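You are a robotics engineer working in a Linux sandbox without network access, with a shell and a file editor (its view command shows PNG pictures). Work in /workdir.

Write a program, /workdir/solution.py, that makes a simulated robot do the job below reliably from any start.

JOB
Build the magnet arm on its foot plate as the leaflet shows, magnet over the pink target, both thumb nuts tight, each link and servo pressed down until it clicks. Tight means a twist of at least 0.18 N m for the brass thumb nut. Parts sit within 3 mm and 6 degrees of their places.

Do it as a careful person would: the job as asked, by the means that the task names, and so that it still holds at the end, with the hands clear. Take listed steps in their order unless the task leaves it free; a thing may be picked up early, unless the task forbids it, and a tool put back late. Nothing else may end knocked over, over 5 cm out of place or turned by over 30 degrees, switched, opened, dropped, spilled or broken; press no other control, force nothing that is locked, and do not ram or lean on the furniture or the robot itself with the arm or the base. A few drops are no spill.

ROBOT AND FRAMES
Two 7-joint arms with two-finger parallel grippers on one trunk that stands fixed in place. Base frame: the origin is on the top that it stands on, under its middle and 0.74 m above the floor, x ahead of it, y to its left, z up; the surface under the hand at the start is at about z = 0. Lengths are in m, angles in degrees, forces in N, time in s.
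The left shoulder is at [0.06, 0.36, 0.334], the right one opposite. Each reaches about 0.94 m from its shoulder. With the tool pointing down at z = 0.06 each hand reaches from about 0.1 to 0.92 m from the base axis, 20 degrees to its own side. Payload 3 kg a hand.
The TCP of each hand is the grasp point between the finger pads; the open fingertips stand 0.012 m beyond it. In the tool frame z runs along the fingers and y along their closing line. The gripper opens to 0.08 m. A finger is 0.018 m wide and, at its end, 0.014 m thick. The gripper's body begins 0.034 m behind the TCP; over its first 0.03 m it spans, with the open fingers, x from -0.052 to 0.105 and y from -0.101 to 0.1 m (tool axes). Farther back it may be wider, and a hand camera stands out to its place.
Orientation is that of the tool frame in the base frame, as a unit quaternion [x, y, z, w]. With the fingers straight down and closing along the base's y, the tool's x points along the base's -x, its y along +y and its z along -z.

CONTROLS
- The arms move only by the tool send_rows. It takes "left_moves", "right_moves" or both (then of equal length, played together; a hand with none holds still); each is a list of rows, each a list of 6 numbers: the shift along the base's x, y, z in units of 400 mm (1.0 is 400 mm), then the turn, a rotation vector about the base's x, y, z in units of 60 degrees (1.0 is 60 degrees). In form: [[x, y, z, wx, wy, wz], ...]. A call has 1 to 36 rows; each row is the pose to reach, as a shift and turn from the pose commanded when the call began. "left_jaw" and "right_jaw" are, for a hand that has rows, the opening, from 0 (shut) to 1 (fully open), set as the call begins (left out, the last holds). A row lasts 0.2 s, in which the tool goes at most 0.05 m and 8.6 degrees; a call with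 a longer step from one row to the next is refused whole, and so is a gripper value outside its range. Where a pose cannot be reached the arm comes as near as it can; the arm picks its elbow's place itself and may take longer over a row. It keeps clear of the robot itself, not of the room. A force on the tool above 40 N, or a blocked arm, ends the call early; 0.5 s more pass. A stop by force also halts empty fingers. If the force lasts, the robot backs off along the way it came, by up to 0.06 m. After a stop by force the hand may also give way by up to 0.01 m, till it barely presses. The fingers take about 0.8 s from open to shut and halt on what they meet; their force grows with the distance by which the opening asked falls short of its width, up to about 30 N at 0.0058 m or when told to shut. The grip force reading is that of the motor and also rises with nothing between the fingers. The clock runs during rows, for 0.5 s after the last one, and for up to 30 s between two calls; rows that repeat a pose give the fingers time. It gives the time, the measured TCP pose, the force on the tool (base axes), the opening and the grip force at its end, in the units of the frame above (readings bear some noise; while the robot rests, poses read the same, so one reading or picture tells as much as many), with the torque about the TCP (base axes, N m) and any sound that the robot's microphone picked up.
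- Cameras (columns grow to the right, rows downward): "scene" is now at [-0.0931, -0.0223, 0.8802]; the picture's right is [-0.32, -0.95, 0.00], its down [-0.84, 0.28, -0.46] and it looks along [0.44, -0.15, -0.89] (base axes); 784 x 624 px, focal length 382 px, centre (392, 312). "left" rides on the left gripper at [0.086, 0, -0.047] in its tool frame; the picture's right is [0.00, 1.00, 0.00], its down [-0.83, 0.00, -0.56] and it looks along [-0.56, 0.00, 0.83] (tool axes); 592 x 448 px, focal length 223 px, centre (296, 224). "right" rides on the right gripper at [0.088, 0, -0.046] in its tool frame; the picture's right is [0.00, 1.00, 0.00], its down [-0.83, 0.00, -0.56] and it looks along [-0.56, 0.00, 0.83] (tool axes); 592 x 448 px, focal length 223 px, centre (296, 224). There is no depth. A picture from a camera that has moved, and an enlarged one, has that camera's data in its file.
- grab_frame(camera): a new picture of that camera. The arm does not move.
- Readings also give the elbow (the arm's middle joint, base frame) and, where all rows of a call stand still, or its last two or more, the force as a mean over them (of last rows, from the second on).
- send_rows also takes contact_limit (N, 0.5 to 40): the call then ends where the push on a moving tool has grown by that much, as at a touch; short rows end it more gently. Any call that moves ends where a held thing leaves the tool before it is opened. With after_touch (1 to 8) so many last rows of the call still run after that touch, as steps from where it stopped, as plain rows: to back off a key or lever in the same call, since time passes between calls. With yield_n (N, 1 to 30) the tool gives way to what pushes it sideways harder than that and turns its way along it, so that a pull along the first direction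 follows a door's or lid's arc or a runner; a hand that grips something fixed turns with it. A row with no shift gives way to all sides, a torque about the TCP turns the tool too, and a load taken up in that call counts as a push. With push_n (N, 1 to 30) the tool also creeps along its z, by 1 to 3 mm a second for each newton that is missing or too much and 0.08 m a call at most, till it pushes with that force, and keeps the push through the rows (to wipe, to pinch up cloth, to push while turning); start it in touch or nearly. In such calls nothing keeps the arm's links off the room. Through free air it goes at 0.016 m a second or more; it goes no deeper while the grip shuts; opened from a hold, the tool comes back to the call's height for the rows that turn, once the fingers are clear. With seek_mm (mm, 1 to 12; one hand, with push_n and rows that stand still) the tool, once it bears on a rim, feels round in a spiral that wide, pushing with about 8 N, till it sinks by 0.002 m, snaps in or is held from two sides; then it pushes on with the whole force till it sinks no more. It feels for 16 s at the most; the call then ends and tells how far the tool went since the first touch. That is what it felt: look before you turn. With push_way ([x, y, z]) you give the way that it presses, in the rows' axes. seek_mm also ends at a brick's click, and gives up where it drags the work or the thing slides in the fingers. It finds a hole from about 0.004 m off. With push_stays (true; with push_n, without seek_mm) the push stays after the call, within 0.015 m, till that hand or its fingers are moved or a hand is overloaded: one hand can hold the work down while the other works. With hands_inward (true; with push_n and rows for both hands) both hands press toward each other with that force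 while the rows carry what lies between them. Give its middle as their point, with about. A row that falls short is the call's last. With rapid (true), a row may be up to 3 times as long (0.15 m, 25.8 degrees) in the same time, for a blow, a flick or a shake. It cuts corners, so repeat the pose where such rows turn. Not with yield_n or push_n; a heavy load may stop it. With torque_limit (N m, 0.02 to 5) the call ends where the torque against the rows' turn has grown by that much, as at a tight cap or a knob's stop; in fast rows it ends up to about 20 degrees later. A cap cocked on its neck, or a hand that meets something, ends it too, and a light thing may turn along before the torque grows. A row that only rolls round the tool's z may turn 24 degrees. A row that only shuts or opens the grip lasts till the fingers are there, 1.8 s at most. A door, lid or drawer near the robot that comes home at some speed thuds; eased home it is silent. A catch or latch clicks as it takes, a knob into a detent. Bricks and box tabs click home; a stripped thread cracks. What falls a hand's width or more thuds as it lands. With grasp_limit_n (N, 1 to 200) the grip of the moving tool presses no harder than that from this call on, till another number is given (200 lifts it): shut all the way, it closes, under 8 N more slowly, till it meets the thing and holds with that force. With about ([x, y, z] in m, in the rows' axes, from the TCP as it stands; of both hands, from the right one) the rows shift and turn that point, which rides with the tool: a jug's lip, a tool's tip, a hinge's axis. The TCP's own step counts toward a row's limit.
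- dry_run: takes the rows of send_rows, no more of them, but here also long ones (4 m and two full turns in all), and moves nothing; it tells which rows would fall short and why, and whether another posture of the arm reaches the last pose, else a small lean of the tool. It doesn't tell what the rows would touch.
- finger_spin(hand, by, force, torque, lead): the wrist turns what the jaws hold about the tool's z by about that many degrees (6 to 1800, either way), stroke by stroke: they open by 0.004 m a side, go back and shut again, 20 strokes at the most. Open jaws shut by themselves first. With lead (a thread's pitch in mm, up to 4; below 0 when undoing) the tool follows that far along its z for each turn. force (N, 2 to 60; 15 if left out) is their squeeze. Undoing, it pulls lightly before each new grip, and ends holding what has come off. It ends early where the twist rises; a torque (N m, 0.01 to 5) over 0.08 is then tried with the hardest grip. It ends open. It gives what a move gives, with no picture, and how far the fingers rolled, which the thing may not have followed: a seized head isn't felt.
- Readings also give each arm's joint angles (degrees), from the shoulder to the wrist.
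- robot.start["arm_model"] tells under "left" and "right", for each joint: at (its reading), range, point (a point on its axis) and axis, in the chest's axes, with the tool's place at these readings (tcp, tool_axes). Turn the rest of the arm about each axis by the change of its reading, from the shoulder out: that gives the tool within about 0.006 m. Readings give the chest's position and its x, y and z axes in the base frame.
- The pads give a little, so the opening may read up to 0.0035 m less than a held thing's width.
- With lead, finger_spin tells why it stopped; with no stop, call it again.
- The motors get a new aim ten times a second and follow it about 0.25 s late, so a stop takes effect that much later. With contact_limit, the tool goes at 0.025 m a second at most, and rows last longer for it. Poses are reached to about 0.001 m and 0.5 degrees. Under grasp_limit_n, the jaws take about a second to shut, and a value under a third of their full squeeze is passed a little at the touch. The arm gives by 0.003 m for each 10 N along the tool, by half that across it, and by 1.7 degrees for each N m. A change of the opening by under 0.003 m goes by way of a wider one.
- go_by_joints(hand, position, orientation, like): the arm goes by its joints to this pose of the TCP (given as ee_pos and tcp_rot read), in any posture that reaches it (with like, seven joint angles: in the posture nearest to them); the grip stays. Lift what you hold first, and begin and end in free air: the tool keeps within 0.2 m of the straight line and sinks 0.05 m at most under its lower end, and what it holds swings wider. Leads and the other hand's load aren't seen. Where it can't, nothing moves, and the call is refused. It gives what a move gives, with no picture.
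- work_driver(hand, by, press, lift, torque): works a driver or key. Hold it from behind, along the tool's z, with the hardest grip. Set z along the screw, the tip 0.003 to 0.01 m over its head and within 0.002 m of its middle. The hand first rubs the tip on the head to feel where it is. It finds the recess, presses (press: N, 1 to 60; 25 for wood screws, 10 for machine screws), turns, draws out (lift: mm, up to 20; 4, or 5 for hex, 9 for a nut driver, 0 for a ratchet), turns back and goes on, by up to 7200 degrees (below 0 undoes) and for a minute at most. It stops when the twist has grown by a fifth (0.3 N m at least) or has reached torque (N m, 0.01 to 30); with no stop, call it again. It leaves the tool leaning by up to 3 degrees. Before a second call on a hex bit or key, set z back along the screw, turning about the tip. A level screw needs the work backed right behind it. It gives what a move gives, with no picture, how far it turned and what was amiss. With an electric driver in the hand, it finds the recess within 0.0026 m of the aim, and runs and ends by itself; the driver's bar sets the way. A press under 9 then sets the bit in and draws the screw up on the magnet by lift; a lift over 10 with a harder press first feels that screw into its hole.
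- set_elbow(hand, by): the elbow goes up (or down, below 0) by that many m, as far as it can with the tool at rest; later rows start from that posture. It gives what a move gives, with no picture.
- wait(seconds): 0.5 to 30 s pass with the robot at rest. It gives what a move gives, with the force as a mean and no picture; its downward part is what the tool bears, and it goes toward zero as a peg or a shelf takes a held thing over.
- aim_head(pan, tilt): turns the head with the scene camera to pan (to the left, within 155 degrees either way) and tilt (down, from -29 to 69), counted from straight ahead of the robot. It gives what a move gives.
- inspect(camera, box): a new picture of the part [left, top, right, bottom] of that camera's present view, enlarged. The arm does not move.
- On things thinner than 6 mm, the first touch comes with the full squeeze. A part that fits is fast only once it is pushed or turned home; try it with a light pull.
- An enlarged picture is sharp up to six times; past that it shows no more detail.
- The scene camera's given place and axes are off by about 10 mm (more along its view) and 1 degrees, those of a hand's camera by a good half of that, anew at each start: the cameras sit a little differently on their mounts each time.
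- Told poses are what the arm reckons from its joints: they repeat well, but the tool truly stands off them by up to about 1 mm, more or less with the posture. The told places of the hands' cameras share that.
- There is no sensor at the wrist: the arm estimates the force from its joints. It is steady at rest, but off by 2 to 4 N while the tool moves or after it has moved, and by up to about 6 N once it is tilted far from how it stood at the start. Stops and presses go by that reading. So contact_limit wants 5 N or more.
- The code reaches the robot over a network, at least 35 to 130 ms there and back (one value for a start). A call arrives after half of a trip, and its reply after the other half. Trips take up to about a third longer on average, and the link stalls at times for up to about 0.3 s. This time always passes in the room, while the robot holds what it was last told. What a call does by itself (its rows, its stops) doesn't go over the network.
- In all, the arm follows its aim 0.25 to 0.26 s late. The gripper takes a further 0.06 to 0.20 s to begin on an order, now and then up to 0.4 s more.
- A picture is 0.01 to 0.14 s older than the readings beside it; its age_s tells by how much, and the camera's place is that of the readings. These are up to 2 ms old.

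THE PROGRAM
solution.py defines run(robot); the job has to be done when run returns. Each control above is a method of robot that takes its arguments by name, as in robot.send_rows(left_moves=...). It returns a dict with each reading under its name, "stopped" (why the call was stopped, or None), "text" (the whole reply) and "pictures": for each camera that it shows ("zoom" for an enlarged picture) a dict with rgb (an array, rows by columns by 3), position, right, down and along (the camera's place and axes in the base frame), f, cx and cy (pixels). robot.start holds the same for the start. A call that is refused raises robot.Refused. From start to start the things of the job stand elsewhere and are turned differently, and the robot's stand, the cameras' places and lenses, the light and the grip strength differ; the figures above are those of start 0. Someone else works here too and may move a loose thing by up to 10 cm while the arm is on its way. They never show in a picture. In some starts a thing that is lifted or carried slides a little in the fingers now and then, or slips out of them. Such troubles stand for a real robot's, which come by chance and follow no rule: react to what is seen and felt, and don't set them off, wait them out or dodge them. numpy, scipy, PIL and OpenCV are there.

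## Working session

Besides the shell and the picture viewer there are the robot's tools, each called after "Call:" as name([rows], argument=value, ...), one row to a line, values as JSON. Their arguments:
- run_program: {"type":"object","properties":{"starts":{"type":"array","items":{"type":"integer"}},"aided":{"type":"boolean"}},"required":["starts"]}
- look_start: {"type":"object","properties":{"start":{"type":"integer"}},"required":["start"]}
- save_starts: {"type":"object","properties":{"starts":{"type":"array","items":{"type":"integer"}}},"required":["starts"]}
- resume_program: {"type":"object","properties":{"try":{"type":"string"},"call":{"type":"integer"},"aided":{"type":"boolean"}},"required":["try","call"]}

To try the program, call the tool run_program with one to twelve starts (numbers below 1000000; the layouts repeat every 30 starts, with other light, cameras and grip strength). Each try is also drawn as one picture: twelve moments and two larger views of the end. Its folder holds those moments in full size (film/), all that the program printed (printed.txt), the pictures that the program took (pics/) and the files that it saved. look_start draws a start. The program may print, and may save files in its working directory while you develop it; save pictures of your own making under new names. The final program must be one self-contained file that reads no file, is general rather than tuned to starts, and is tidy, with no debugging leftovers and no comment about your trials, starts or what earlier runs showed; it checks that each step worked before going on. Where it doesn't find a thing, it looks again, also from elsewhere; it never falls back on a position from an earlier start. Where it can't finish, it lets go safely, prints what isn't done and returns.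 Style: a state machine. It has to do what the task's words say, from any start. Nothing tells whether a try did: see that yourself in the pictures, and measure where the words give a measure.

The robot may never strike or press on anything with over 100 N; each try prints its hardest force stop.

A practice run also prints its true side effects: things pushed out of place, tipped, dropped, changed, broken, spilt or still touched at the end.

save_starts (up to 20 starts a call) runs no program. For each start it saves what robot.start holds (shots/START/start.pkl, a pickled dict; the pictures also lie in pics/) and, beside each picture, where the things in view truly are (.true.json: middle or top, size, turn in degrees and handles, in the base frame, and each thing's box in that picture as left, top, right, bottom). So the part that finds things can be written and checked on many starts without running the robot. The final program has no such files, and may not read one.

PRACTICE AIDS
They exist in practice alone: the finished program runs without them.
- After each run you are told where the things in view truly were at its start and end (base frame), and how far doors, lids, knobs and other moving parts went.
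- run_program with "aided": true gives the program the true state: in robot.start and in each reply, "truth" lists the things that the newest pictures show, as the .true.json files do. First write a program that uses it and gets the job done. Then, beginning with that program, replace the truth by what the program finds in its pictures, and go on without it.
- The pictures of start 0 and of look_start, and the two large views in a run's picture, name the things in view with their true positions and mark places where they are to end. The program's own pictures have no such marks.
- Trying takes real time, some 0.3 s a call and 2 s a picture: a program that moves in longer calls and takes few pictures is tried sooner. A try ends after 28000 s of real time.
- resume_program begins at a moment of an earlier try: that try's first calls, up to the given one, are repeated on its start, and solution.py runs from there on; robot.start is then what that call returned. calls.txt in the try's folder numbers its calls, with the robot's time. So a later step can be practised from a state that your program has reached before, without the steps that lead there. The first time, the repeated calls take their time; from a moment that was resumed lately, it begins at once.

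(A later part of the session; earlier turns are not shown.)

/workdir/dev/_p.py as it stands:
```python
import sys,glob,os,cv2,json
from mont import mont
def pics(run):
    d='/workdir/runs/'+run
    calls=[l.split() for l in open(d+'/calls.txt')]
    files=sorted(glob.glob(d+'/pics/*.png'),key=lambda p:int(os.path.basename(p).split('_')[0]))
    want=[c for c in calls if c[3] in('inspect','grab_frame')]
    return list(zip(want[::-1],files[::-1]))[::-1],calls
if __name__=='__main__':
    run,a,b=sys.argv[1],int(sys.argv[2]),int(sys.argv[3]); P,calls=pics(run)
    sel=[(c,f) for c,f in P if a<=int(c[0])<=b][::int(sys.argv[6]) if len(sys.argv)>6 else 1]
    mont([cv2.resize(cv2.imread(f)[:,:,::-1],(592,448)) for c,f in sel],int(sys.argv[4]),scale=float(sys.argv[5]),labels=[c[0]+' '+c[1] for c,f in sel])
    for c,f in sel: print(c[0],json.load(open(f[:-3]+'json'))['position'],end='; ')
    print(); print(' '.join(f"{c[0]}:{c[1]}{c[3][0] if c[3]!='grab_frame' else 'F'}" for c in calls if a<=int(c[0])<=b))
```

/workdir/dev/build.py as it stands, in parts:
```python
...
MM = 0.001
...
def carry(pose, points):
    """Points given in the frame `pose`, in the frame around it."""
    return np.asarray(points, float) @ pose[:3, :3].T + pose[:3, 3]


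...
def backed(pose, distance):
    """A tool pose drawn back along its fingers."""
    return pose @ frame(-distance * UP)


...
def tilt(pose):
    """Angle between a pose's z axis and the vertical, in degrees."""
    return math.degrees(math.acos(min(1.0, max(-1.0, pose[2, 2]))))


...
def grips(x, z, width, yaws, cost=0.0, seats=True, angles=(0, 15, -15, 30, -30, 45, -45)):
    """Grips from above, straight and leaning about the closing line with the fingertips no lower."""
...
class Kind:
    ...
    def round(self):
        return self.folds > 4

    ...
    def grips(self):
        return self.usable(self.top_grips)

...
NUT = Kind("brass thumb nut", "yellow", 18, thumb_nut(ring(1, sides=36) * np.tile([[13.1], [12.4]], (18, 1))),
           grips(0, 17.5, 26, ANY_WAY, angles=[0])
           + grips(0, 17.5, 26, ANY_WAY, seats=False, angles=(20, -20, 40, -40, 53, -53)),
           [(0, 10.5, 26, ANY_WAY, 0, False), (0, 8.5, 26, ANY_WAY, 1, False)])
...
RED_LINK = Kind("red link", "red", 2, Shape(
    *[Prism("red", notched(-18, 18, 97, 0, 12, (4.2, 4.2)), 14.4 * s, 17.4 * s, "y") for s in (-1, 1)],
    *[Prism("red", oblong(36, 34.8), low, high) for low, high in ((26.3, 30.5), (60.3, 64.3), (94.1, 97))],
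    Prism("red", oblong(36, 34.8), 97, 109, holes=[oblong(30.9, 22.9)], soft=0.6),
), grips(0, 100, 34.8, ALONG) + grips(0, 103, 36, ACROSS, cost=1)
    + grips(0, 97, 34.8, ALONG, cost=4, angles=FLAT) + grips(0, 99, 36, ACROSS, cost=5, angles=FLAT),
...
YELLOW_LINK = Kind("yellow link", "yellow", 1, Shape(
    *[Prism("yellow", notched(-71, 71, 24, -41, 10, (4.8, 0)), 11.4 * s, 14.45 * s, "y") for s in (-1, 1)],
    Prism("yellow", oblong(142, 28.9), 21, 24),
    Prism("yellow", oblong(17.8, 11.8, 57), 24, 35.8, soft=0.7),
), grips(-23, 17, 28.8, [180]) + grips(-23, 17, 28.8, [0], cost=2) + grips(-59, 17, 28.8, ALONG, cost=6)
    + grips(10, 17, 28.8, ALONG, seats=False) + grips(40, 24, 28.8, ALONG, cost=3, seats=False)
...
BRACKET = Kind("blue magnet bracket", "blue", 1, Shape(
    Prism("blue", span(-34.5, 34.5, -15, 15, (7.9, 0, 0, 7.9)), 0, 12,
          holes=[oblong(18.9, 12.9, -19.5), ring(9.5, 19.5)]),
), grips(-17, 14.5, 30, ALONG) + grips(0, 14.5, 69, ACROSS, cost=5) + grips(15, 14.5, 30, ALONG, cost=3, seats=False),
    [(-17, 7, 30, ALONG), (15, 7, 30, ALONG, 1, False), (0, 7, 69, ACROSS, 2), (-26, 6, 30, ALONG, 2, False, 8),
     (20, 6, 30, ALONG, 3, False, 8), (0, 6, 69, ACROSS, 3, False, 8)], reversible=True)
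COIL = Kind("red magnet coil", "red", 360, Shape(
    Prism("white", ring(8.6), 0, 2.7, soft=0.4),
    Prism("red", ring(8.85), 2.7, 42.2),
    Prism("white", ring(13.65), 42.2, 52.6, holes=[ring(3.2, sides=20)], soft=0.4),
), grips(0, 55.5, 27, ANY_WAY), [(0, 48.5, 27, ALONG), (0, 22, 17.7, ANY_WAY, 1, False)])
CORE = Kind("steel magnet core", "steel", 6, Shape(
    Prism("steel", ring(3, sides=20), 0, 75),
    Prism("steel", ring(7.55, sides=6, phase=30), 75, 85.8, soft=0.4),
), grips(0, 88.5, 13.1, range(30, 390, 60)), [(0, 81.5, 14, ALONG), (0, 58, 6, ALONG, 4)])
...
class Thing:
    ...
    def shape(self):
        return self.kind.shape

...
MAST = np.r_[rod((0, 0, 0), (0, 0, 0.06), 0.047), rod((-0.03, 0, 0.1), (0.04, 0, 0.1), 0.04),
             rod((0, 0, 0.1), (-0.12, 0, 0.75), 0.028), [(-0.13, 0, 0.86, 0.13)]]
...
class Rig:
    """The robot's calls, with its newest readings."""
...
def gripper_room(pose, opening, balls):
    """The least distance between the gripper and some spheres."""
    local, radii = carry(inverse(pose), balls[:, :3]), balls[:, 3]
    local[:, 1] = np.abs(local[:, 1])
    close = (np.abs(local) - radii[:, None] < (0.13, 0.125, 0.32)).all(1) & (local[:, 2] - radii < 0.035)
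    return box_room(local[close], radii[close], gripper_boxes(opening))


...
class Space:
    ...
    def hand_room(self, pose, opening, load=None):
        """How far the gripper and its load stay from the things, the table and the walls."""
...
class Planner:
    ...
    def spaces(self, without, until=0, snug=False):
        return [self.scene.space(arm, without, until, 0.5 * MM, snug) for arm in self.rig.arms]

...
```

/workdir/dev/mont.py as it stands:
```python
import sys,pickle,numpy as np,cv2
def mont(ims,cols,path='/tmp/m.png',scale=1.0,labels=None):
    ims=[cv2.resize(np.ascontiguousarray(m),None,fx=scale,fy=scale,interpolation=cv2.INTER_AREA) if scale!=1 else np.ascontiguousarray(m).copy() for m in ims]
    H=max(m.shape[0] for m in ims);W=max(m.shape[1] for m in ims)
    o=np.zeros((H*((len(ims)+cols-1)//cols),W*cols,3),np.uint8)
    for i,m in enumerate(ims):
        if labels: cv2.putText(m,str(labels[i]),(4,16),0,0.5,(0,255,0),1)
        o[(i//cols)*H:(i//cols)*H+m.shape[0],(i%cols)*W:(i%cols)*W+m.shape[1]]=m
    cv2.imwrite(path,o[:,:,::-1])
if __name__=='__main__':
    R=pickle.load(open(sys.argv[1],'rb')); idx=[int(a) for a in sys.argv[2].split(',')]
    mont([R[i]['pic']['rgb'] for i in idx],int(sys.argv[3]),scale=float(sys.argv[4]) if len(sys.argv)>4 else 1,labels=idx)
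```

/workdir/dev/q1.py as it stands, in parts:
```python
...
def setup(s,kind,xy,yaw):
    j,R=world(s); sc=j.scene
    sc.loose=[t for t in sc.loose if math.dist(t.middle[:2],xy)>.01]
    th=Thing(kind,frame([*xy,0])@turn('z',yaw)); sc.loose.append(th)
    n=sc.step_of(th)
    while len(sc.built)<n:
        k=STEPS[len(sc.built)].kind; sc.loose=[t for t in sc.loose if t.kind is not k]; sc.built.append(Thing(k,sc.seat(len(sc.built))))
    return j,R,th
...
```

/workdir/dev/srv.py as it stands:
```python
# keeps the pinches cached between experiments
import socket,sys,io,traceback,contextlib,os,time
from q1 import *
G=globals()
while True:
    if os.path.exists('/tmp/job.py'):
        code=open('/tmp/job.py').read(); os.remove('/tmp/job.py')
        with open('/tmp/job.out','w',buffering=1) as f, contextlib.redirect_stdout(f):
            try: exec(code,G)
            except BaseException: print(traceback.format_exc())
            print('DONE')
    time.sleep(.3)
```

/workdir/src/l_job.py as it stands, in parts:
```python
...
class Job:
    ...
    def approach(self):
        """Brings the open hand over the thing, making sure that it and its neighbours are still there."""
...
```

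```bash
cd /workdir/dev; export OMP_NUM_THREADS=1 OPENBLAS_NUM_THREADS=1; python -B _p.py 044_start269 200 236 3 0.9; cp /tmp/m.png /tmp/m269.png; (nohup python -B srv.py >/tmp/srv.txt 2>&1 &); awk '{print substr($0,1,170)}' ../runs/044_start270/calls.txt | awk '$2>645 && $2<1040' | grep -E 'inspect|grab' | tr '\n' ';'; cat q1.py job.sh reload.py
```

```text
200 [0.1361, -0.0066, 0.1734]; 201 [0.1362, -0.0065, 0.1735]; 212 [0.138, -0.0111, 0.1749]; 213 [0.1383, -0.0111, 0.1749]; 216 [0.1061, -0.0297, 0.1417]; 228 [0.2046, 0.0224, 0.253]; 229 [0.2047, 0.0225, 0.2529]; 235 [0.2248, -0.1222, 0.3074]; 236 [0.2248, -0.1222, 0.3074]; 
200:338.8F 201:339.2i 202:339.9d 203:340.8s 204:342.6s 205:344.1s 206:365.5g 207:367.1g 208:367.9s 209:369.8g 210:371.5g 211:373.2g 212:373.3F 213:373.7i 214:374.4d 215:375.6s 216:375.8i 217:377.0s 218:379.0s 219:383.3s 220:384.1s 221:389.4s 222:390.2s 223:392.0s 224:392.8s 225:395.1s 226:396.9s 227:399.2s 228:399.3F 229:399.7i 230:429.1g 231:431.1g 232:433.0g 233:435.1g 234:436.4s 235:436.5F 236:436.9i
422 646.9 s inspect;427 659.1 s grab_frame;428 659.3 s inspect;431 661.1 s inspect;441 675.6 s grab_frame;442 675.8 s inspect;447 705.8 s grab_frame;451 711.0 s grab_frame;452 711.2 s inspect;453 718.7 s inspect;461 753.6 s grab_frame;462 755.1 s inspect;471 789.0 s grab_frame;472 790.3 s inspect;475 796.2 s inspect;488 823.2 s grab_frame;489 825.0 s inspect;494 837.8 s grab_frame;495 838.6 s inspect;498 843.3 s inspect;506 858.7 s inspect;512 865.3 s inspect;516 873.4 s grab_frame;517 874.1 s inspect;520 878.3 s inspect;528 892.8 s inspect;530 896.6 s inspect;534 903.0 s inspect;540 913.8 s inspect;546 921.6 s inspect;550 926.7 s grab_frame;551 929.6 s inspect;558 952.0 s grab_frame;559 952.7 s inspect;562 957.4 s inspect;572 973.7 s grab_frame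;573 975.1 s inspect;580 994.5 s grab_frame;581 995.2 s inspect;588 1036.8 s grab_frame;589 1039.5 s inspect;from p1 import *
def setup(s,kind,xy,yaw):
    j,R=world(s); sc=j.scene
    sc.loose=[t for t in sc.loose if math.dist(t.middle[:2],xy)>.01]
    th=Thing(kind,frame([*xy,0])@turn('z',yaw)); sc.loose.append(th)
    n=sc.step_of(th)
    while len(sc.built)<n:
        k=STEPS[len(sc.built)].kind; sc.loose=[t for t in sc.loose if t.kind is not k]; sc.built.append(Thing(k,sc.seat(len(sc.built))))
    return j,R,th
def desc(p): return p and (p.arm.name,'loose' if p.grip.loose else p.thing.grips.index(p.grip),round(lean(p.thing.pose@p.grip.pose)),round(p.cost,1),bool(p.step),np.round(p.goal[:3,3],3).tolist())
if __name__=='__main__':
  for s,kind,xy,yaw in ((29,NUT,(.08,-.024),0),(27,TURNTABLE,(.028,.106),20),(27,TURNTABLE,(.028,.106),70),(27,TURNTABLE,(.028,.106),130)):
    j,R,th=setup(s,kind,xy,yaw); print(s,yaw,flush=True)
    for sp in j.planner.spaces([th]):
        for i,g in enumerate(th.grips):
            pose=th.pose@g.pose; room=sp.hand_room(pose,g.opening)
            if room>-0.004:
                a=sp.approach(th,g)
                print('  ',sp.arm.name,i,'lean',round(lean(pose)),'dir',np.round(pose[:3,2],2),'room',round(room*1000,1),len(sp.postures(pose)[0]),len(sp.kinematics.postures(pose)),a and (round(a.cost,1),round(sp.lift_cost(pose,a.joints,g,kind),1)),flush=True)
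    print('  PLAN',desc(j.planner.next_plan([th])),flush=True)
rm -f /tmp/job.out; cat > /tmp/job.tmp; mv /tmp/job.tmp /tmp/job.py; for i in $(seq 1 ${1:-500}); do sleep 1; grep -q '^DONE' /tmp/job.out 2>/dev/null && break; done; cat /tmp/job.out
import re,data,p1,q1
def reload():
    """re-executes the logic modules inside the loaded program, keeping the kinds and their pinches"""
    import sys
    M=sys.modules[Space.__module__].__dict__
    for m in 'h_space j_scene k_planner l_job'.split():
        f=[p for p in os.listdir('/workdir/src') if p.startswith(m)][0]; exec(open('/workdir/src/'+f).read(),M)
    for d in (p1.__dict__,q1.__dict__,G):
        for n in ('Space','Scene','Planner','Job','Plan','State','Walls','Finder'): d[n]=M[n]
reload()
```

View /tmp/m269.png

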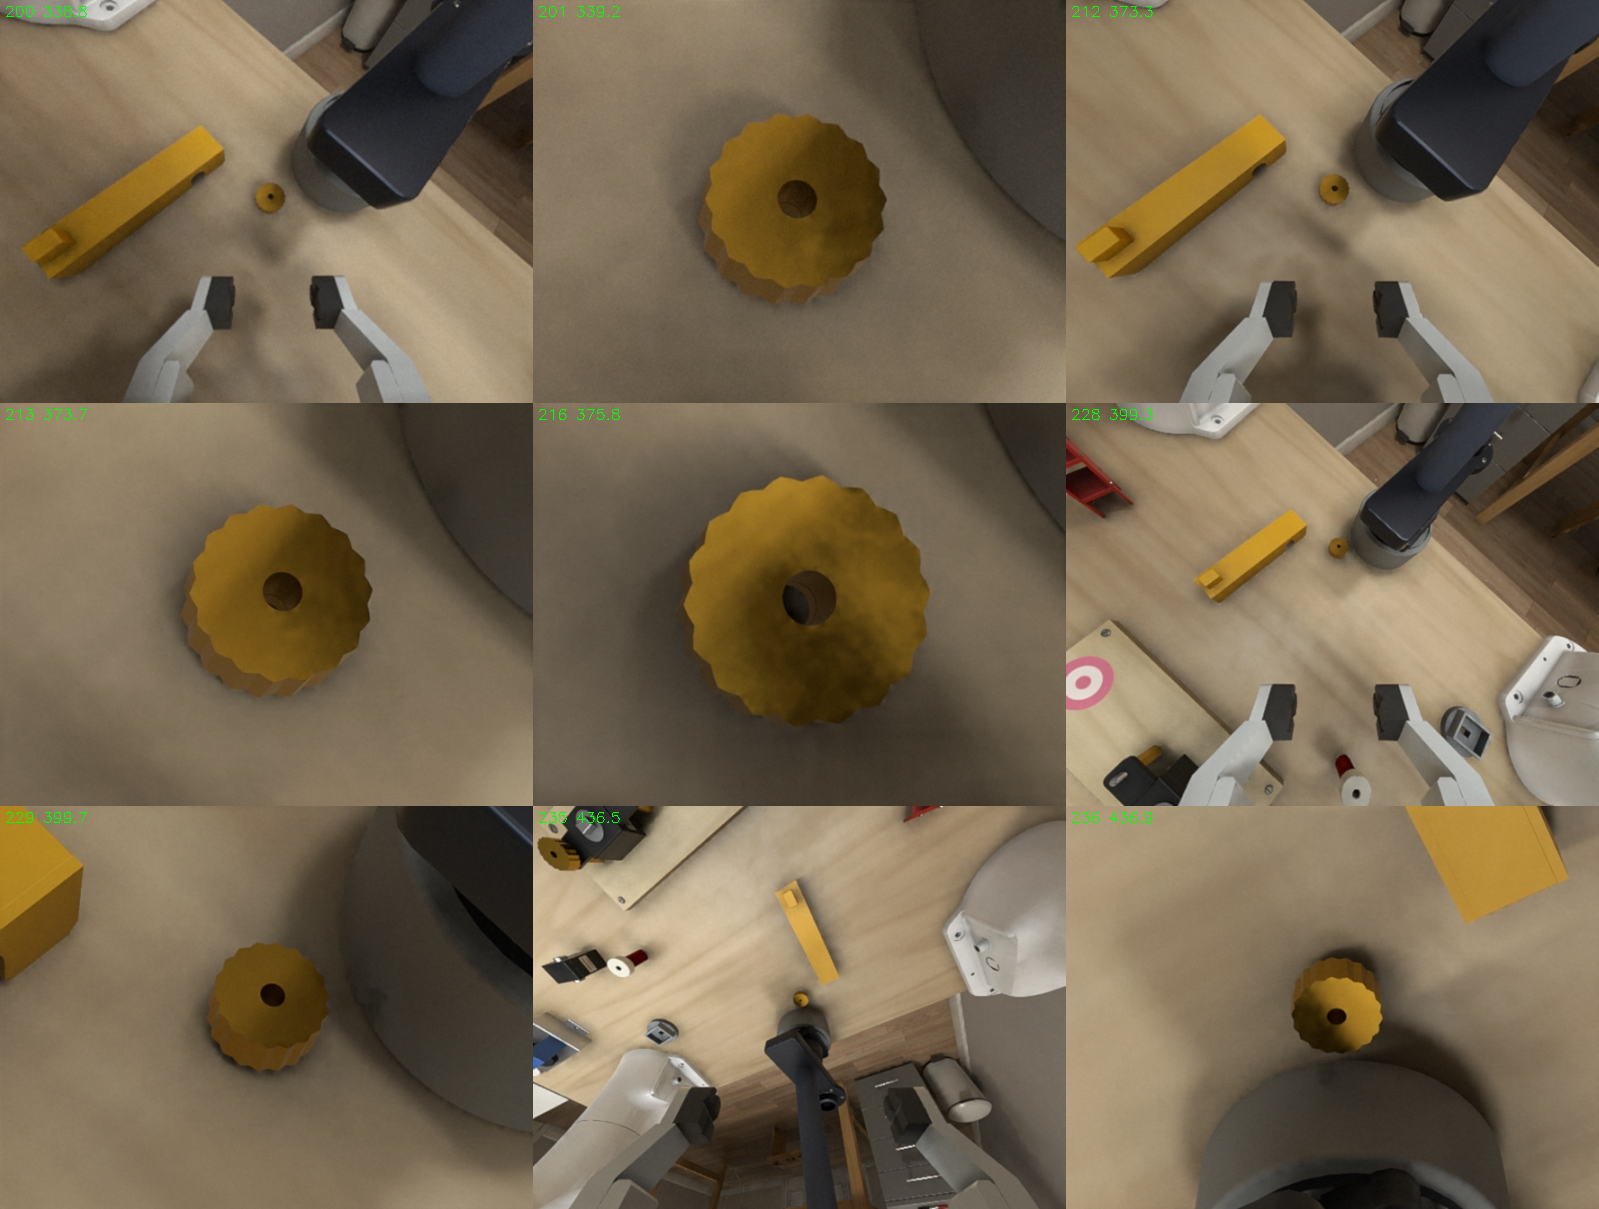

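```bash
cd /workdir/dev; export OMP_NUM_THREADS=1 OPENBLAS_NUM_THREADS=1; python -B _p.py 044_start270 488 589 6 0.5; cp /tmp/m.png /tmp/m270.png
```

```text
488 [0.2355, -0.1968, 0.1857]; 489 [0.2359, -0.1969, 0.1853]; 494 [0.3105, -0.1011, 0.1297]; 495 [0.3105, -0.1012, 0.1294]; 498 [0.3, -0.1095, 0.0816]; 506 [0.3156, 0.0779, 0.1777]; 512 [0.3133, 0.08, 0.1882]; 516 [0.1907, -0.0339, 0.1546]; 517 [0.1908, -0.0338, 0.1544]; 520 [0.1907, -0.0335, 0.1053]; 528 [0.3538, -0.1039, 0.3315]; 530 [0.3537, -0.129, 0.3319]; 534 [0.4133, -0.1601, 0.3844]; 540 [0.255, 0.0109, 0.1765]; 546 [0.2789, 0.0309, 0.1611]; 550 [0.2796, 0.0308, 0.2706]; 551 [0.2792, 0.0309, 0.2709]; 558 [0.2567, -0.1588, 0.1289]; 559 [0.2568, -0.1587, 0.1292]; 562 [0.2483, -0.1508, 0.0813]; 572 [0.3281, 0.0045, 0.369]; 573 [0.328, 0.0045, 0.3686]; 580 [0.3817, -0.084, 0.1279]; 581 [0.3819, -0.0841, 0.128]; 588 [0.4585, 0.0338, 0.3072]; 589 [0.4585, 0.0338, 0.3072]; 
488:823.2F 489:825.0i 490:832.6s 491:833.9s 492:836.4g 493:837.8s 494:837.8F 495:838.6i 496:842.0d 497:843.2s 498:843.3i 499:846.4s 500:848.4s 501:849.6s 502:850.8s 503:854.1s 504:857.0g 505:858.6s 506:858.7i 507:859.5s 508:861.3s 509:862.9s 510:863.9s 511:865.2s 512:865.3i 513:869.2s 514:871.4g 515:873.3g 516:873.4F 517:874.1i 518:876.9d 519:878.2s 520:878.3i 521:881.3s 522:883.2s 523:884.4s 524:885.6s 525:888.3s 526:890.5g 527:892.7g 528:892.8i 529:896.5g 530:896.6i 531:899.7s 532:901.4g 533:903.0g 534:903.0i 535:905.3s 536:908.6g 537:910.2g 538:912.0g 539:913.7g 540:913.8i 541:916.0s 542:917.8s 543:919.2s 544:920.3s 545:921.5s 546:921.6i 547:923.4s 548:925.1s 549:926.6s 550:926.7F 551:929.6i 552:938.2s 553:941.0s 554:943.8g 555:946.3g 556:949.0g 557:951.9s 558:952.0F 559:952.7i 560:956.2d 561:957.3s 562:957.4i 563:960.1s 564:962.1s 565:963.2s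 566:964.4s 567:966.6s 568:969.2g 569:970.4s 570:972.2s 571:973.6s 572:973.7F 573:975.1i 574:986.2g 575:988.1g 576:988.9s 577:990.9g 578:992.7g 579:994.5g 580:994.5F 581:995.2i 582:1027.0g 583:1028.8g 584:1030.7g 585:1033.3g 586:1035.6g 587:1036.8s 588:1036.8F 589:1039.5i
```

View /tmp/m270.png

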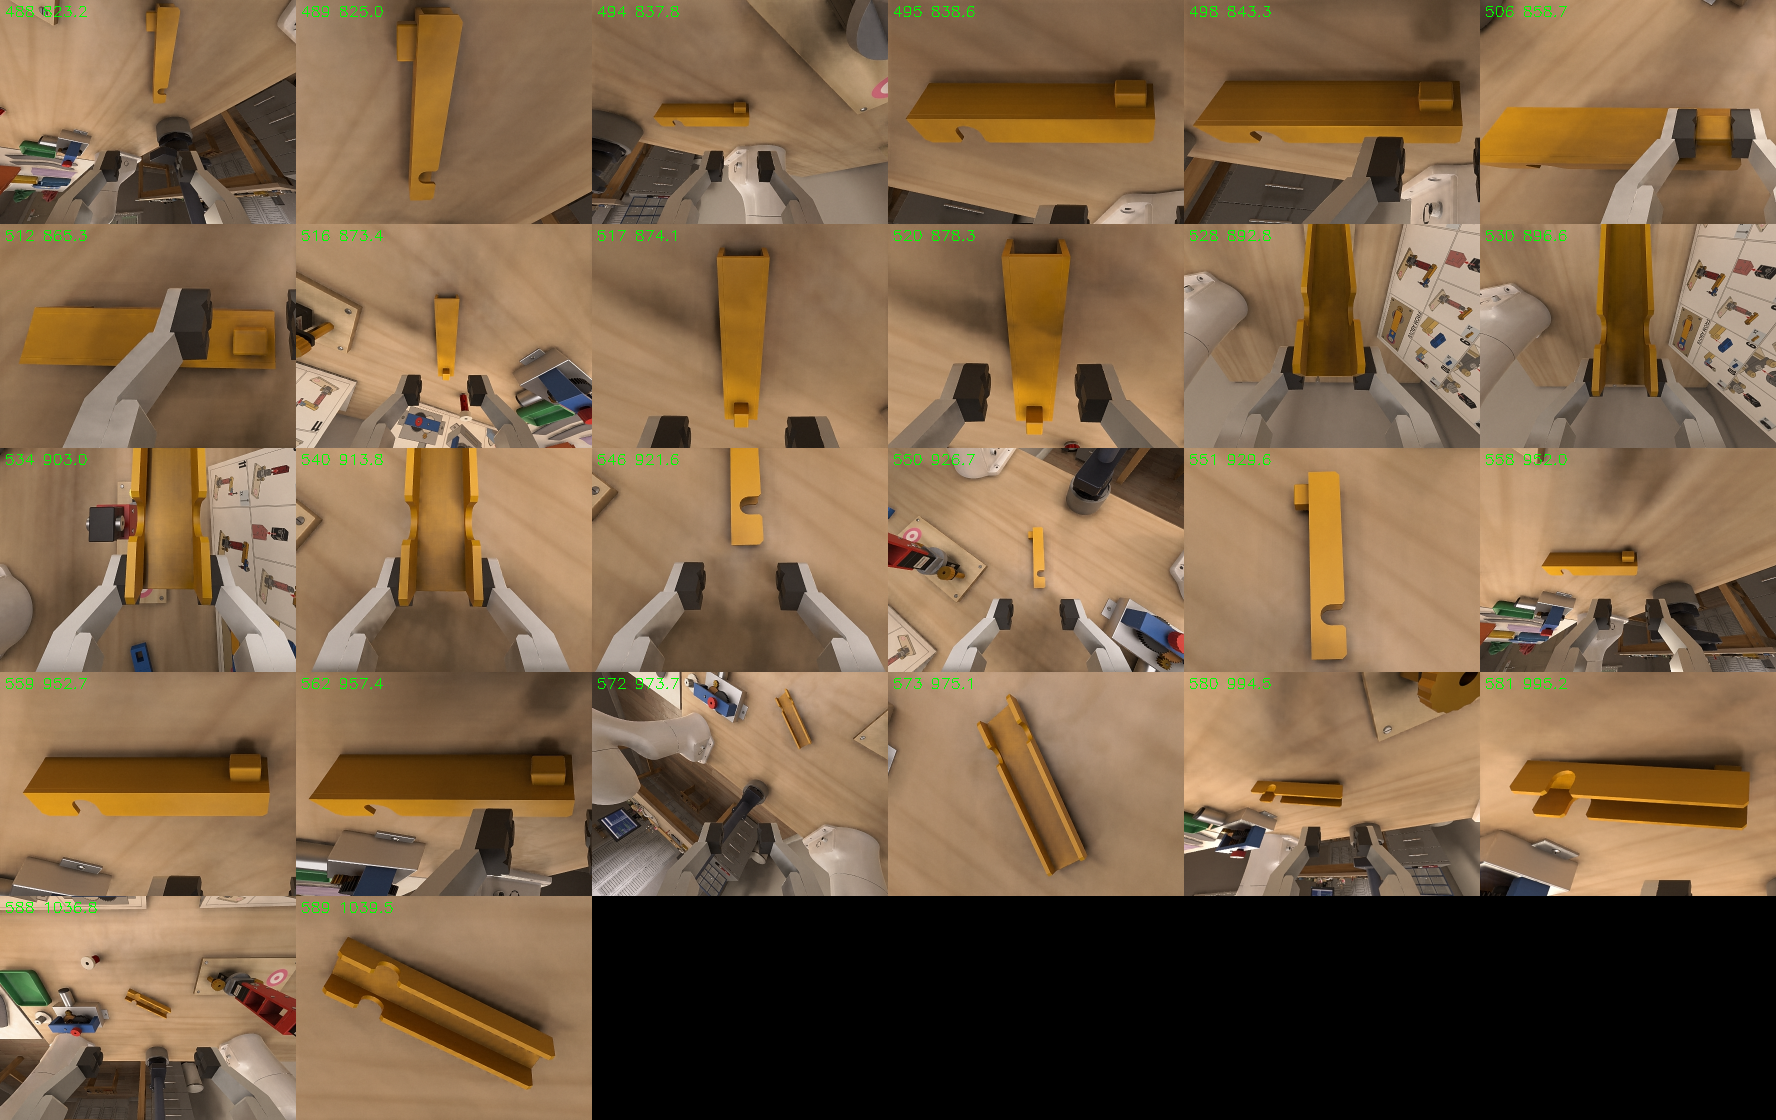

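```bash
cd /workdir/dev; cat /tmp/srv.txt; sh job.sh 200 <<'EOF'
Rig.report=lambda s,n:None
j,R,th=setup(29,NUT,(.080,-.024),0)
yl=[t for t in j.scene.loose if t.kind is YELLOW_LINK]
j.scene.caution=1.0
A=j.planner.spaces([th]); B=j.planner.spaces([th]+yl)
for ang in (-60,-53,-45,-35,-25,-20,0,20,25,35,45,53,60):
    out=[]
    for yaw in range(0,360,10):
        g=grips(0,17.5,26,[yaw],seats=False,angles=[ang])[0]
        pose=th.pose@g.pose
        r=B[0].hand_room(pose,g.opening)
        if r>-0.006: out.append((yaw,round(r*1000,1),round(A[0].hand_room(pose,g.opening)*1000,1),round(gripper_room(pose,g.opening,MAST)*1000,1)))
    print(ang,out)
EOF
```

```text
-60 []
-53 []
-45 []
-35 [(0, np.float64(-3.4), np.float64(-3.4), np.float64(-11.7)), (10, np.float64(-3.4), np.float64(-3.4), np.float64(-13.0)), (20, np.float64(-3.4), np.float64(-3.4), np.float64(-13.3)), (30, np.float64(-3.4), np.float64(-3.4), np.float64(-12.9)), (40, np.float64(-3.4), np.float64(-3.4), np.float64(-12.0)), (50, np.float64(-3.4), np.float64(-3.4), np.float64(-10.9)), (60, np.float64(-3.4), np.float64(-3.4), np.float64(-23.2)), (70, np.float64(-3.4), np.float64(-3.4), np.float64(-37.6)), (80, np.float64(-3.4), np.float64(-3.4), np.float64(-49.6)), (90, np.float64(-3.4), np.float64(-3.4), np.float64(-57.8)), (100, np.float64(-3.4), np.float64(-3.4), np.float64(-61.8)), (110, np.float64(-3.4), np.float64(-3.4), np.float64(-51.7)), (120, np.float64(-3.4), np.float64(-3.4), np.float64(-47.3)), (130, np.float64(-3.4), np.float64(-3.4), np.float64(-49.6)), (140, np.float64(-3.4), np.float64(-3.4), np.float64(-50.5)), (150, np.float64(-3.4), np.float64(-3.4), np.float64(-63.2)), (160, np.float64(-3.4), np.float64(-3.4), np.float64(-52.8)), (170, np.float64(-3.4), np.float64(-3.4), np.float64(-52.3)),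 (180, np.float64(-3.4), np.float64(-3.4), np.float64(-63.0)), (190, np.float64(-3.4), np.float64(-3.4), np.float64(-48.3)), (200, np.float64(-3.4), np.float64(-3.4), np.float64(-47.4)), (210, np.float64(-3.4), np.float64(-3.4), np.float64(-48.6)), (220, np.float64(-3.4), np.float64(-3.4), np.float64(-55.0)), (230, np.float64(-3.4), np.float64(-3.4), np.float64(-63.0)), (240, np.float64(-3.4), np.float64(-3.4), np.float64(-55.1)), (250, np.float64(-3.4), np.float64(-3.4), np.float64(-46.8)), (260, np.float64(-3.4), np.float64(-3.4), np.float64(-32.7)), (270, np.float64(-3.4), np.float64(-3.4), np.float64(-18.4)), (280, np.float64(-3.4), np.float64(-3.4), np.float64(-13.3)), (290, np.float64(-3.4), np.float64(-3.4), np.float64(-12.8)), (300, np.float64(-3.4), np.float64(-3.4), np.float64(-11.3)), (310, np.float64(-3.4), np.float64(-3.4), np.float64(-8.9)), (320, np.float64(-3.4), np.float64(-3.4), np.float64(-7.1)), (330, np.float64(-3.4), np.float64(-3.4), np.float64(-6.6)), (340, np.float64(-3.4), np.float64(-3.4), np.float64(-7.4)), (350, np.float64(-3.4), np.float64(-3.4), np.float64(-9.4))]
-25 []
-20 []
0 []
20 []
25 []
35 []
45 []
53 [(120, np.float64(-5.2), np.float64(-10.7), np.float64(-5.2)), (130, np.float64(-3.4), np.float64(-10.2), np.float64(-3.4)), (140, np.float64(-1.9), np.float64(-11.1), np.float64(-1.9)), (150, np.float64(-1.4), np.float64(-4.2), np.float64(-1.4)), (160, np.float64(-2.1), np.float64(-2.6), np.float64(-2.1)), (170, np.float64(-3.8), np.float64(-3.8), np.float64(-3.8)), (180, np.float64(-5.5), np.float64(-5.5), np.float64(-5.5))]
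60 [(0, np.float64(-5.6), np.float64(-5.6), np.float64(-63.0)), (10, np.float64(-5.6), np.float64(-5.6), np.float64(-65.0)), (20, np.float64(-5.6), np.float64(-5.6), np.float64(-64.5)), (30, np.float64(-5.6), np.float64(-5.6), np.float64(-59.7)), (40, np.float64(-5.6), np.float64(-5.6), np.float64(-60.1)), (50, np.float64(-5.6), np.float64(-5.6), np.float64(-49.0)), (60, np.float64(-5.6), np.float64(-5.6), np.float64(-40.6)), (70, np.float64(-5.6), np.float64(-5.6), np.float64(-28.6)), (80, np.float64(-5.6), np.float64(-5.6), np.float64(-14.4)), (90, np.float64(-5.6), np.float64(-5.6), np.float64(-2.5)), (100, np.float64(-5.6), np.float64(-5.6), np.float64(1.4)), (110, np.float64(-5.6), np.float64(-5.6), np.float64(3.5)), (120, np.float64(-5.6), np.float64(-5.6), np.float64(5.6)), (130, np.float64(-5.6), np.float64(-5.6), np.float64(7.8)), (140, np.float64(-5.6), np.float64(-5.6), np.float64(9.5)), (150, np.float64(-5.6), np.float64(-5.6), np.float64(10.0)), (160, np.float64(-5.6), np.float64(-5.6), np.float64(9.3)), (170, np.float64(-5.6), np.float64(-5.6), np.float64(7.4)), (180, np.float64(-5.6), np.float64(-5.6), np.float64(5.2)), (190, np.float64(-5.6), np.float64(-5.6), np.float64(3.1)), (200, np.float64(-5.6), np.float64(-5.6), np.float64(1.0)), (210, np.float64(-5.6), np.float64(-5.6), np.float64(-1.0)), (220, np.float64(-5.6), np.float64(-5.6), np.float64(-3.0)), (230, np.float64(-5.6), np.float64(-5.6), np.float64(-5.1)), (240, np.float64(-5.6), np.float64(-5.6), np.float64(-7.1)), (250, np.float64(-5.6), np.float64(-5.6), np.float64(-19.2)), (260, np.float64(-5.6), np.float64(-5.6), np.float64(-33.2)), (270, np.float64(-5.6), np.float64(-5.6), np.float64(-43.0)), (280, np.float64(-5.6), np.float64(-5.6), np.float64(-52.9)), (290, np.float64(-5.6), np.float64(-5.6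), np.float64(-62.7)), (300, np.float64(-5.6), np.float64(-5.6), np.float64(-61.4)), (310, np.float64(-5.6), np.float64(-5.6), np.float64(-65.9)), (320, np.float64(-5.6), np.float64(-5.6), np.float64(-63.2)), (330, np.float64(-5.6), np.float64(-5.6), np.float64(-59.3)), (340, np.float64(-5.6), np.float64(-5.6), np.float64(-56.1)), (350, np.float64(-5.6), np.float64(-5.6), np.float64(-57.7))]
DONE
```

```bash
cd /workdir/dev; grep -h "PLAN\|plan" ../runs/03*/printed.txt | grep -i yellow | cut -c1-220 | tail -40; sh job.sh 200 <<'EOF'
for ang,short in ((55,3),(55,4),(56,4),(57,5),(58,6)):
    out=[]
    for yaw in range(105,200,15):
        g=grips(0,17.5,26,[yaw],seats=False,angles=[ang])[0]; g=replace(g,pose=backed(g.pose,short*MM))
        pose=th.pose@g.pose
        out.append((yaw,*[float(round(x*1000,1)) for x in (B[0].hand_room(pose,g.opening),A[0].hand_room(pose,g.opening),gripper_room(pose,g.opening,MAST))],[a and round(float(a.cost)) for a in [sp.approach(th,g) for sp in A+B]]))
    print(ang,short,out)
from scipy.spatial import ConvexHull
for k in (CORE,COIL,YELLOW_LINK,RED_LINK,BRACKET):
    print(k.name,np.round(k.centre*1000,1),np.round(k.shape.high*1000,1),[(round(tilt(r)),round(carry(r,k.centre)[2]*1000)) for r in k.rests])
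EOF
sed -n 336,408p ../src/l_job.py
```

```text
55 3 [(105, -1.7, -11.2, -1.7, [None, None, None, None]), (120, 0.8, -11.2, 0.8, [None, None, 14, 42]), (135, 2.3, -11.5, 3.7, [None, None, 7, 21]), (150, 2.3, -6.1, 4.9, [None, None, 7, 12]), (165, 2.3, -2.2, 3.4, [None, None, 7, 9]), (180, 0.4, -2.4, 0.4, [None, None, None, None]), (195, -2.0, -2.0, -2.0, [None, None, None, None])]
55 4 [(105, -0.8, -11.1, -0.8, [None, None, None, None]), (120, 1.8, -11.2, 1.8, [None, None, 12, 41]), (135, 2.9, -11.5, 4.7, [None, None, 6, 20]), (150, 2.9, -6.1, 5.9, [None, None, 6, 11]), (165, 2.9, -2.1, 4.4, [None, None, 6, 8]), (180, 1.4, -2.1, 1.4, [None, None, 8, 8]), (195, -1.1, -1.1, -1.1, [None, None, None, None])]
56 4 [(105, -0.5, -11.2, 0.6, [None, None, None, None]), (120, 1.6, -11.2, 3.3, [None, None, 13, 42]), (135, 1.6, -11.5, 6.3, [None, None, 8, 22]), (150, 1.6, -6.8, 7.5, [None, None, 8, 13]), (165, 1.6, -2.7, 6.0, [None, None, 9, 11]), (180, 1.6, -2.6, 2.9, [None, None, 9, 9]), (195, 0.2, -1.8, 0.2, [None, None, None, None])]
57 5 [(105, -2.6, -11.2, 2.8, [None, None, None, None]), (120, 0.8, -11.2, 5.9, [None, None, 15, 26]), (135, 0.8, -11.5, 9.0, [None, None, 10, 23]), (150, 0.8, -6.8, 10.1, [None, None, 10, 15]), (165, 0.8, -2.1, 8.6, [None, None, 10, 12]), (180, 0.8, -2.0, 5.5, [None, None, 10, 10]), (195, 0.8, -2.6, 2.5, [None, None, 11, 10])]
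58 6 [(105, 0.0, 0.0, 5.2, [None, None, None, None]), (120, 0.0, 0.0, 8.4, [None, None, None, None]), (135, 0.0, 0.0, 11.6, [None, None, None, None]), (150, 0.0, 0.0, 12.8, [None, None, None, None]), (165, 0.0, 0.0, 11.2, [None, None, None, None]), (180, 0.0, 0.0, 8.0, [None, None, None, None]), (195, 0.0, 0.0, 4.7, [None, None, None, None])]
steel magnet core [-0.   0.  46.6] [ 6.5  7.6 85.8] [(87, 5)]
red magnet coil [-0.   0.  32.9] [13.6 13.6 52.6] [(0, 33), (83, 12), (180, 20)]
yellow link [ 2.7  0.  16.4] [71.  14.4 35.8] [(0, 16), (90, 14), (90, 14), (126, 16), (126, 16), (174, 15)]
red link [-0.  0. 60.] [ 18.   17.4 109. ] [(0, 60), (90, 17), (90, 18), (180, 49)]
blue magnet bracket [1.4 0.  6. ] [34.5 15.  12. ] [(0, 6), (90, 15), (90, 15), (90, 33), (90, 36), (180, 6)]
DONE
            spread = np.array([0.4, swing, 0.5])
            if kind.round:
                spread = np.maximum(spread, 6 * np.abs(arm.load.pose[:3, 2]))
            spins = (0, 30) if kind is CORE and len(slides) > 1 else (0,)
            swung = [arm.pose @ PAD @ turn("y", angle) @ inverse(PAD) @ arm.load.pose for angle in swings]
            guesses = [raised(pose, -down * MM) @ turn("z", spin) for down, pose, spin in product(slides, swung, spins)]
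            return best_fit(view, kind, guesses, reach, lambda pose: stiffness(
                pose, (slide, 1, slide), spread, arm.pose[:3, :3], kind.folds == 360), arm.blinkers())

        fit = fit_with([0], [0], 0.003, 1.5, 0.4)
        for enough, *search in (0.8, [0], [0], 0.004, 4, 4), (0.6, [0, 6, 12, 18], [0, -12, 12, -25, 25], 0.005, 5, 7):
            if fit.score < enough:
                slid = fit_with(*search)
                fit = slid if slid.score > fit.score + 0.05 and slid.count > 0.6 * fit.count else fit
        DEV[0].found(arm, view, kind, fit, moved=untwist(inverse(arm.pose) @ fit.pose @ inverse(arm.load.pose)) * 1000)  #D
        if fit.score < 0.35:
            raise Trouble(f"the {kind.name} is not to be made out in the hand")
        arm.load.pose = inverse(arm.pose) @ fit.pose

    def measure_built(self, arm, view, thing, reach=0.003):
        """The fit of a part that should stand in its seat."""
        spin = {NUT: 8, CORE: 8}.get(thing.kind, 1.2)
        prior = partial(stiffness, shift=(2, 2, 1.5), tilt=(0.3, 0.3, spin), spinless=thing.kind is COIL)
        fit = best_fit(view, thing.kind, [thing.pose], reach, prior, self.finder.blockers(arm, thing))
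        DEV[0].found(arm, view, thing.kind, fit, moved=untwist(inverse(thing.pose) @ fit.pose) * 1000)  #D
        return fit

    def measure_seat(self, view):
        """Measures the part that the held one goes onto, and moves the goal with it. On the upright of the arm
        the joints' play is used to keep the arm pointing along the plate."""
        arm, step = self.plan.arm, self.plan.step
        parent = self.scene.built[step.on]
        fit = self.measure_built(arm, view, parent)
        if fit.score < 0.35:
            raise Trouble(f"the {parent.kind.name} is not to be made out")
        pose = level(fit.pose)
        if step.finish is Finish.CLICK and parent.kind is not YELLOW_LINK:
            pose = pose @ turn("z", np.clip((self.plate_headings[arm] - heading(pose) + 90) % 180 - 90, -0.5, 0.5))
        self.plan.goal = min(step.kind.alike(pose @ step.seat), key=lambda seat: gap(seat, self.plan.goal)[1])

    def tool_at_goal(self):
        return self.plan.goal @ inverse(self.plan.arm.load.pose)

    def align(self):
        """Carries the part over its goal and measures both in one picture."""
        arm, step = self.plan.arm, self.plan.step
        self.tries += 1
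        self.scene.space(arm).travel(*self.sight_line())
        points = arm.held.corners
        if step:
            near = self.scene.built[step.on].corners
            points = np.r_[points, near[np.linalg.norm(near - self.mouth, axis=1) < 0.075]]
        view = arm.look(points, 0.01)
        self.measure_load(view)
        if not step:
            return State.SET_DOWN
        self.measure_seat(view)
        return State.INSERT

    def let_go(self, thing):
        """Opens the hand and draws it off a thing: straight up if that is clear, else back along the fingers."""
        arm, opening = self.plan.arm, self.plan.grip.opening
        arm.load = None
        arm.jaws(opening)
        arm.glide(raised(arm.pose, 0.05) if thing.is_open_above(arm.pose, opening) else backed(arm.pose, 0.04), 0.08)

    def lower(self, height):
        """Lowers the held part until it is some way over its goal, ready to stop at a touch."""
        arm = self.plan.arm
        arm.glide(raised(self.tool_at_goal(), max(height, min(self.height(), height + 0.025))), 0.08)
        if arm.shift(arm.way_to(raised(self.tool_at_goal(), height)), 0.025, contact_limit=8):
            raise Trouble(f"the {arm.load.kind.name} met something on its way down")
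```

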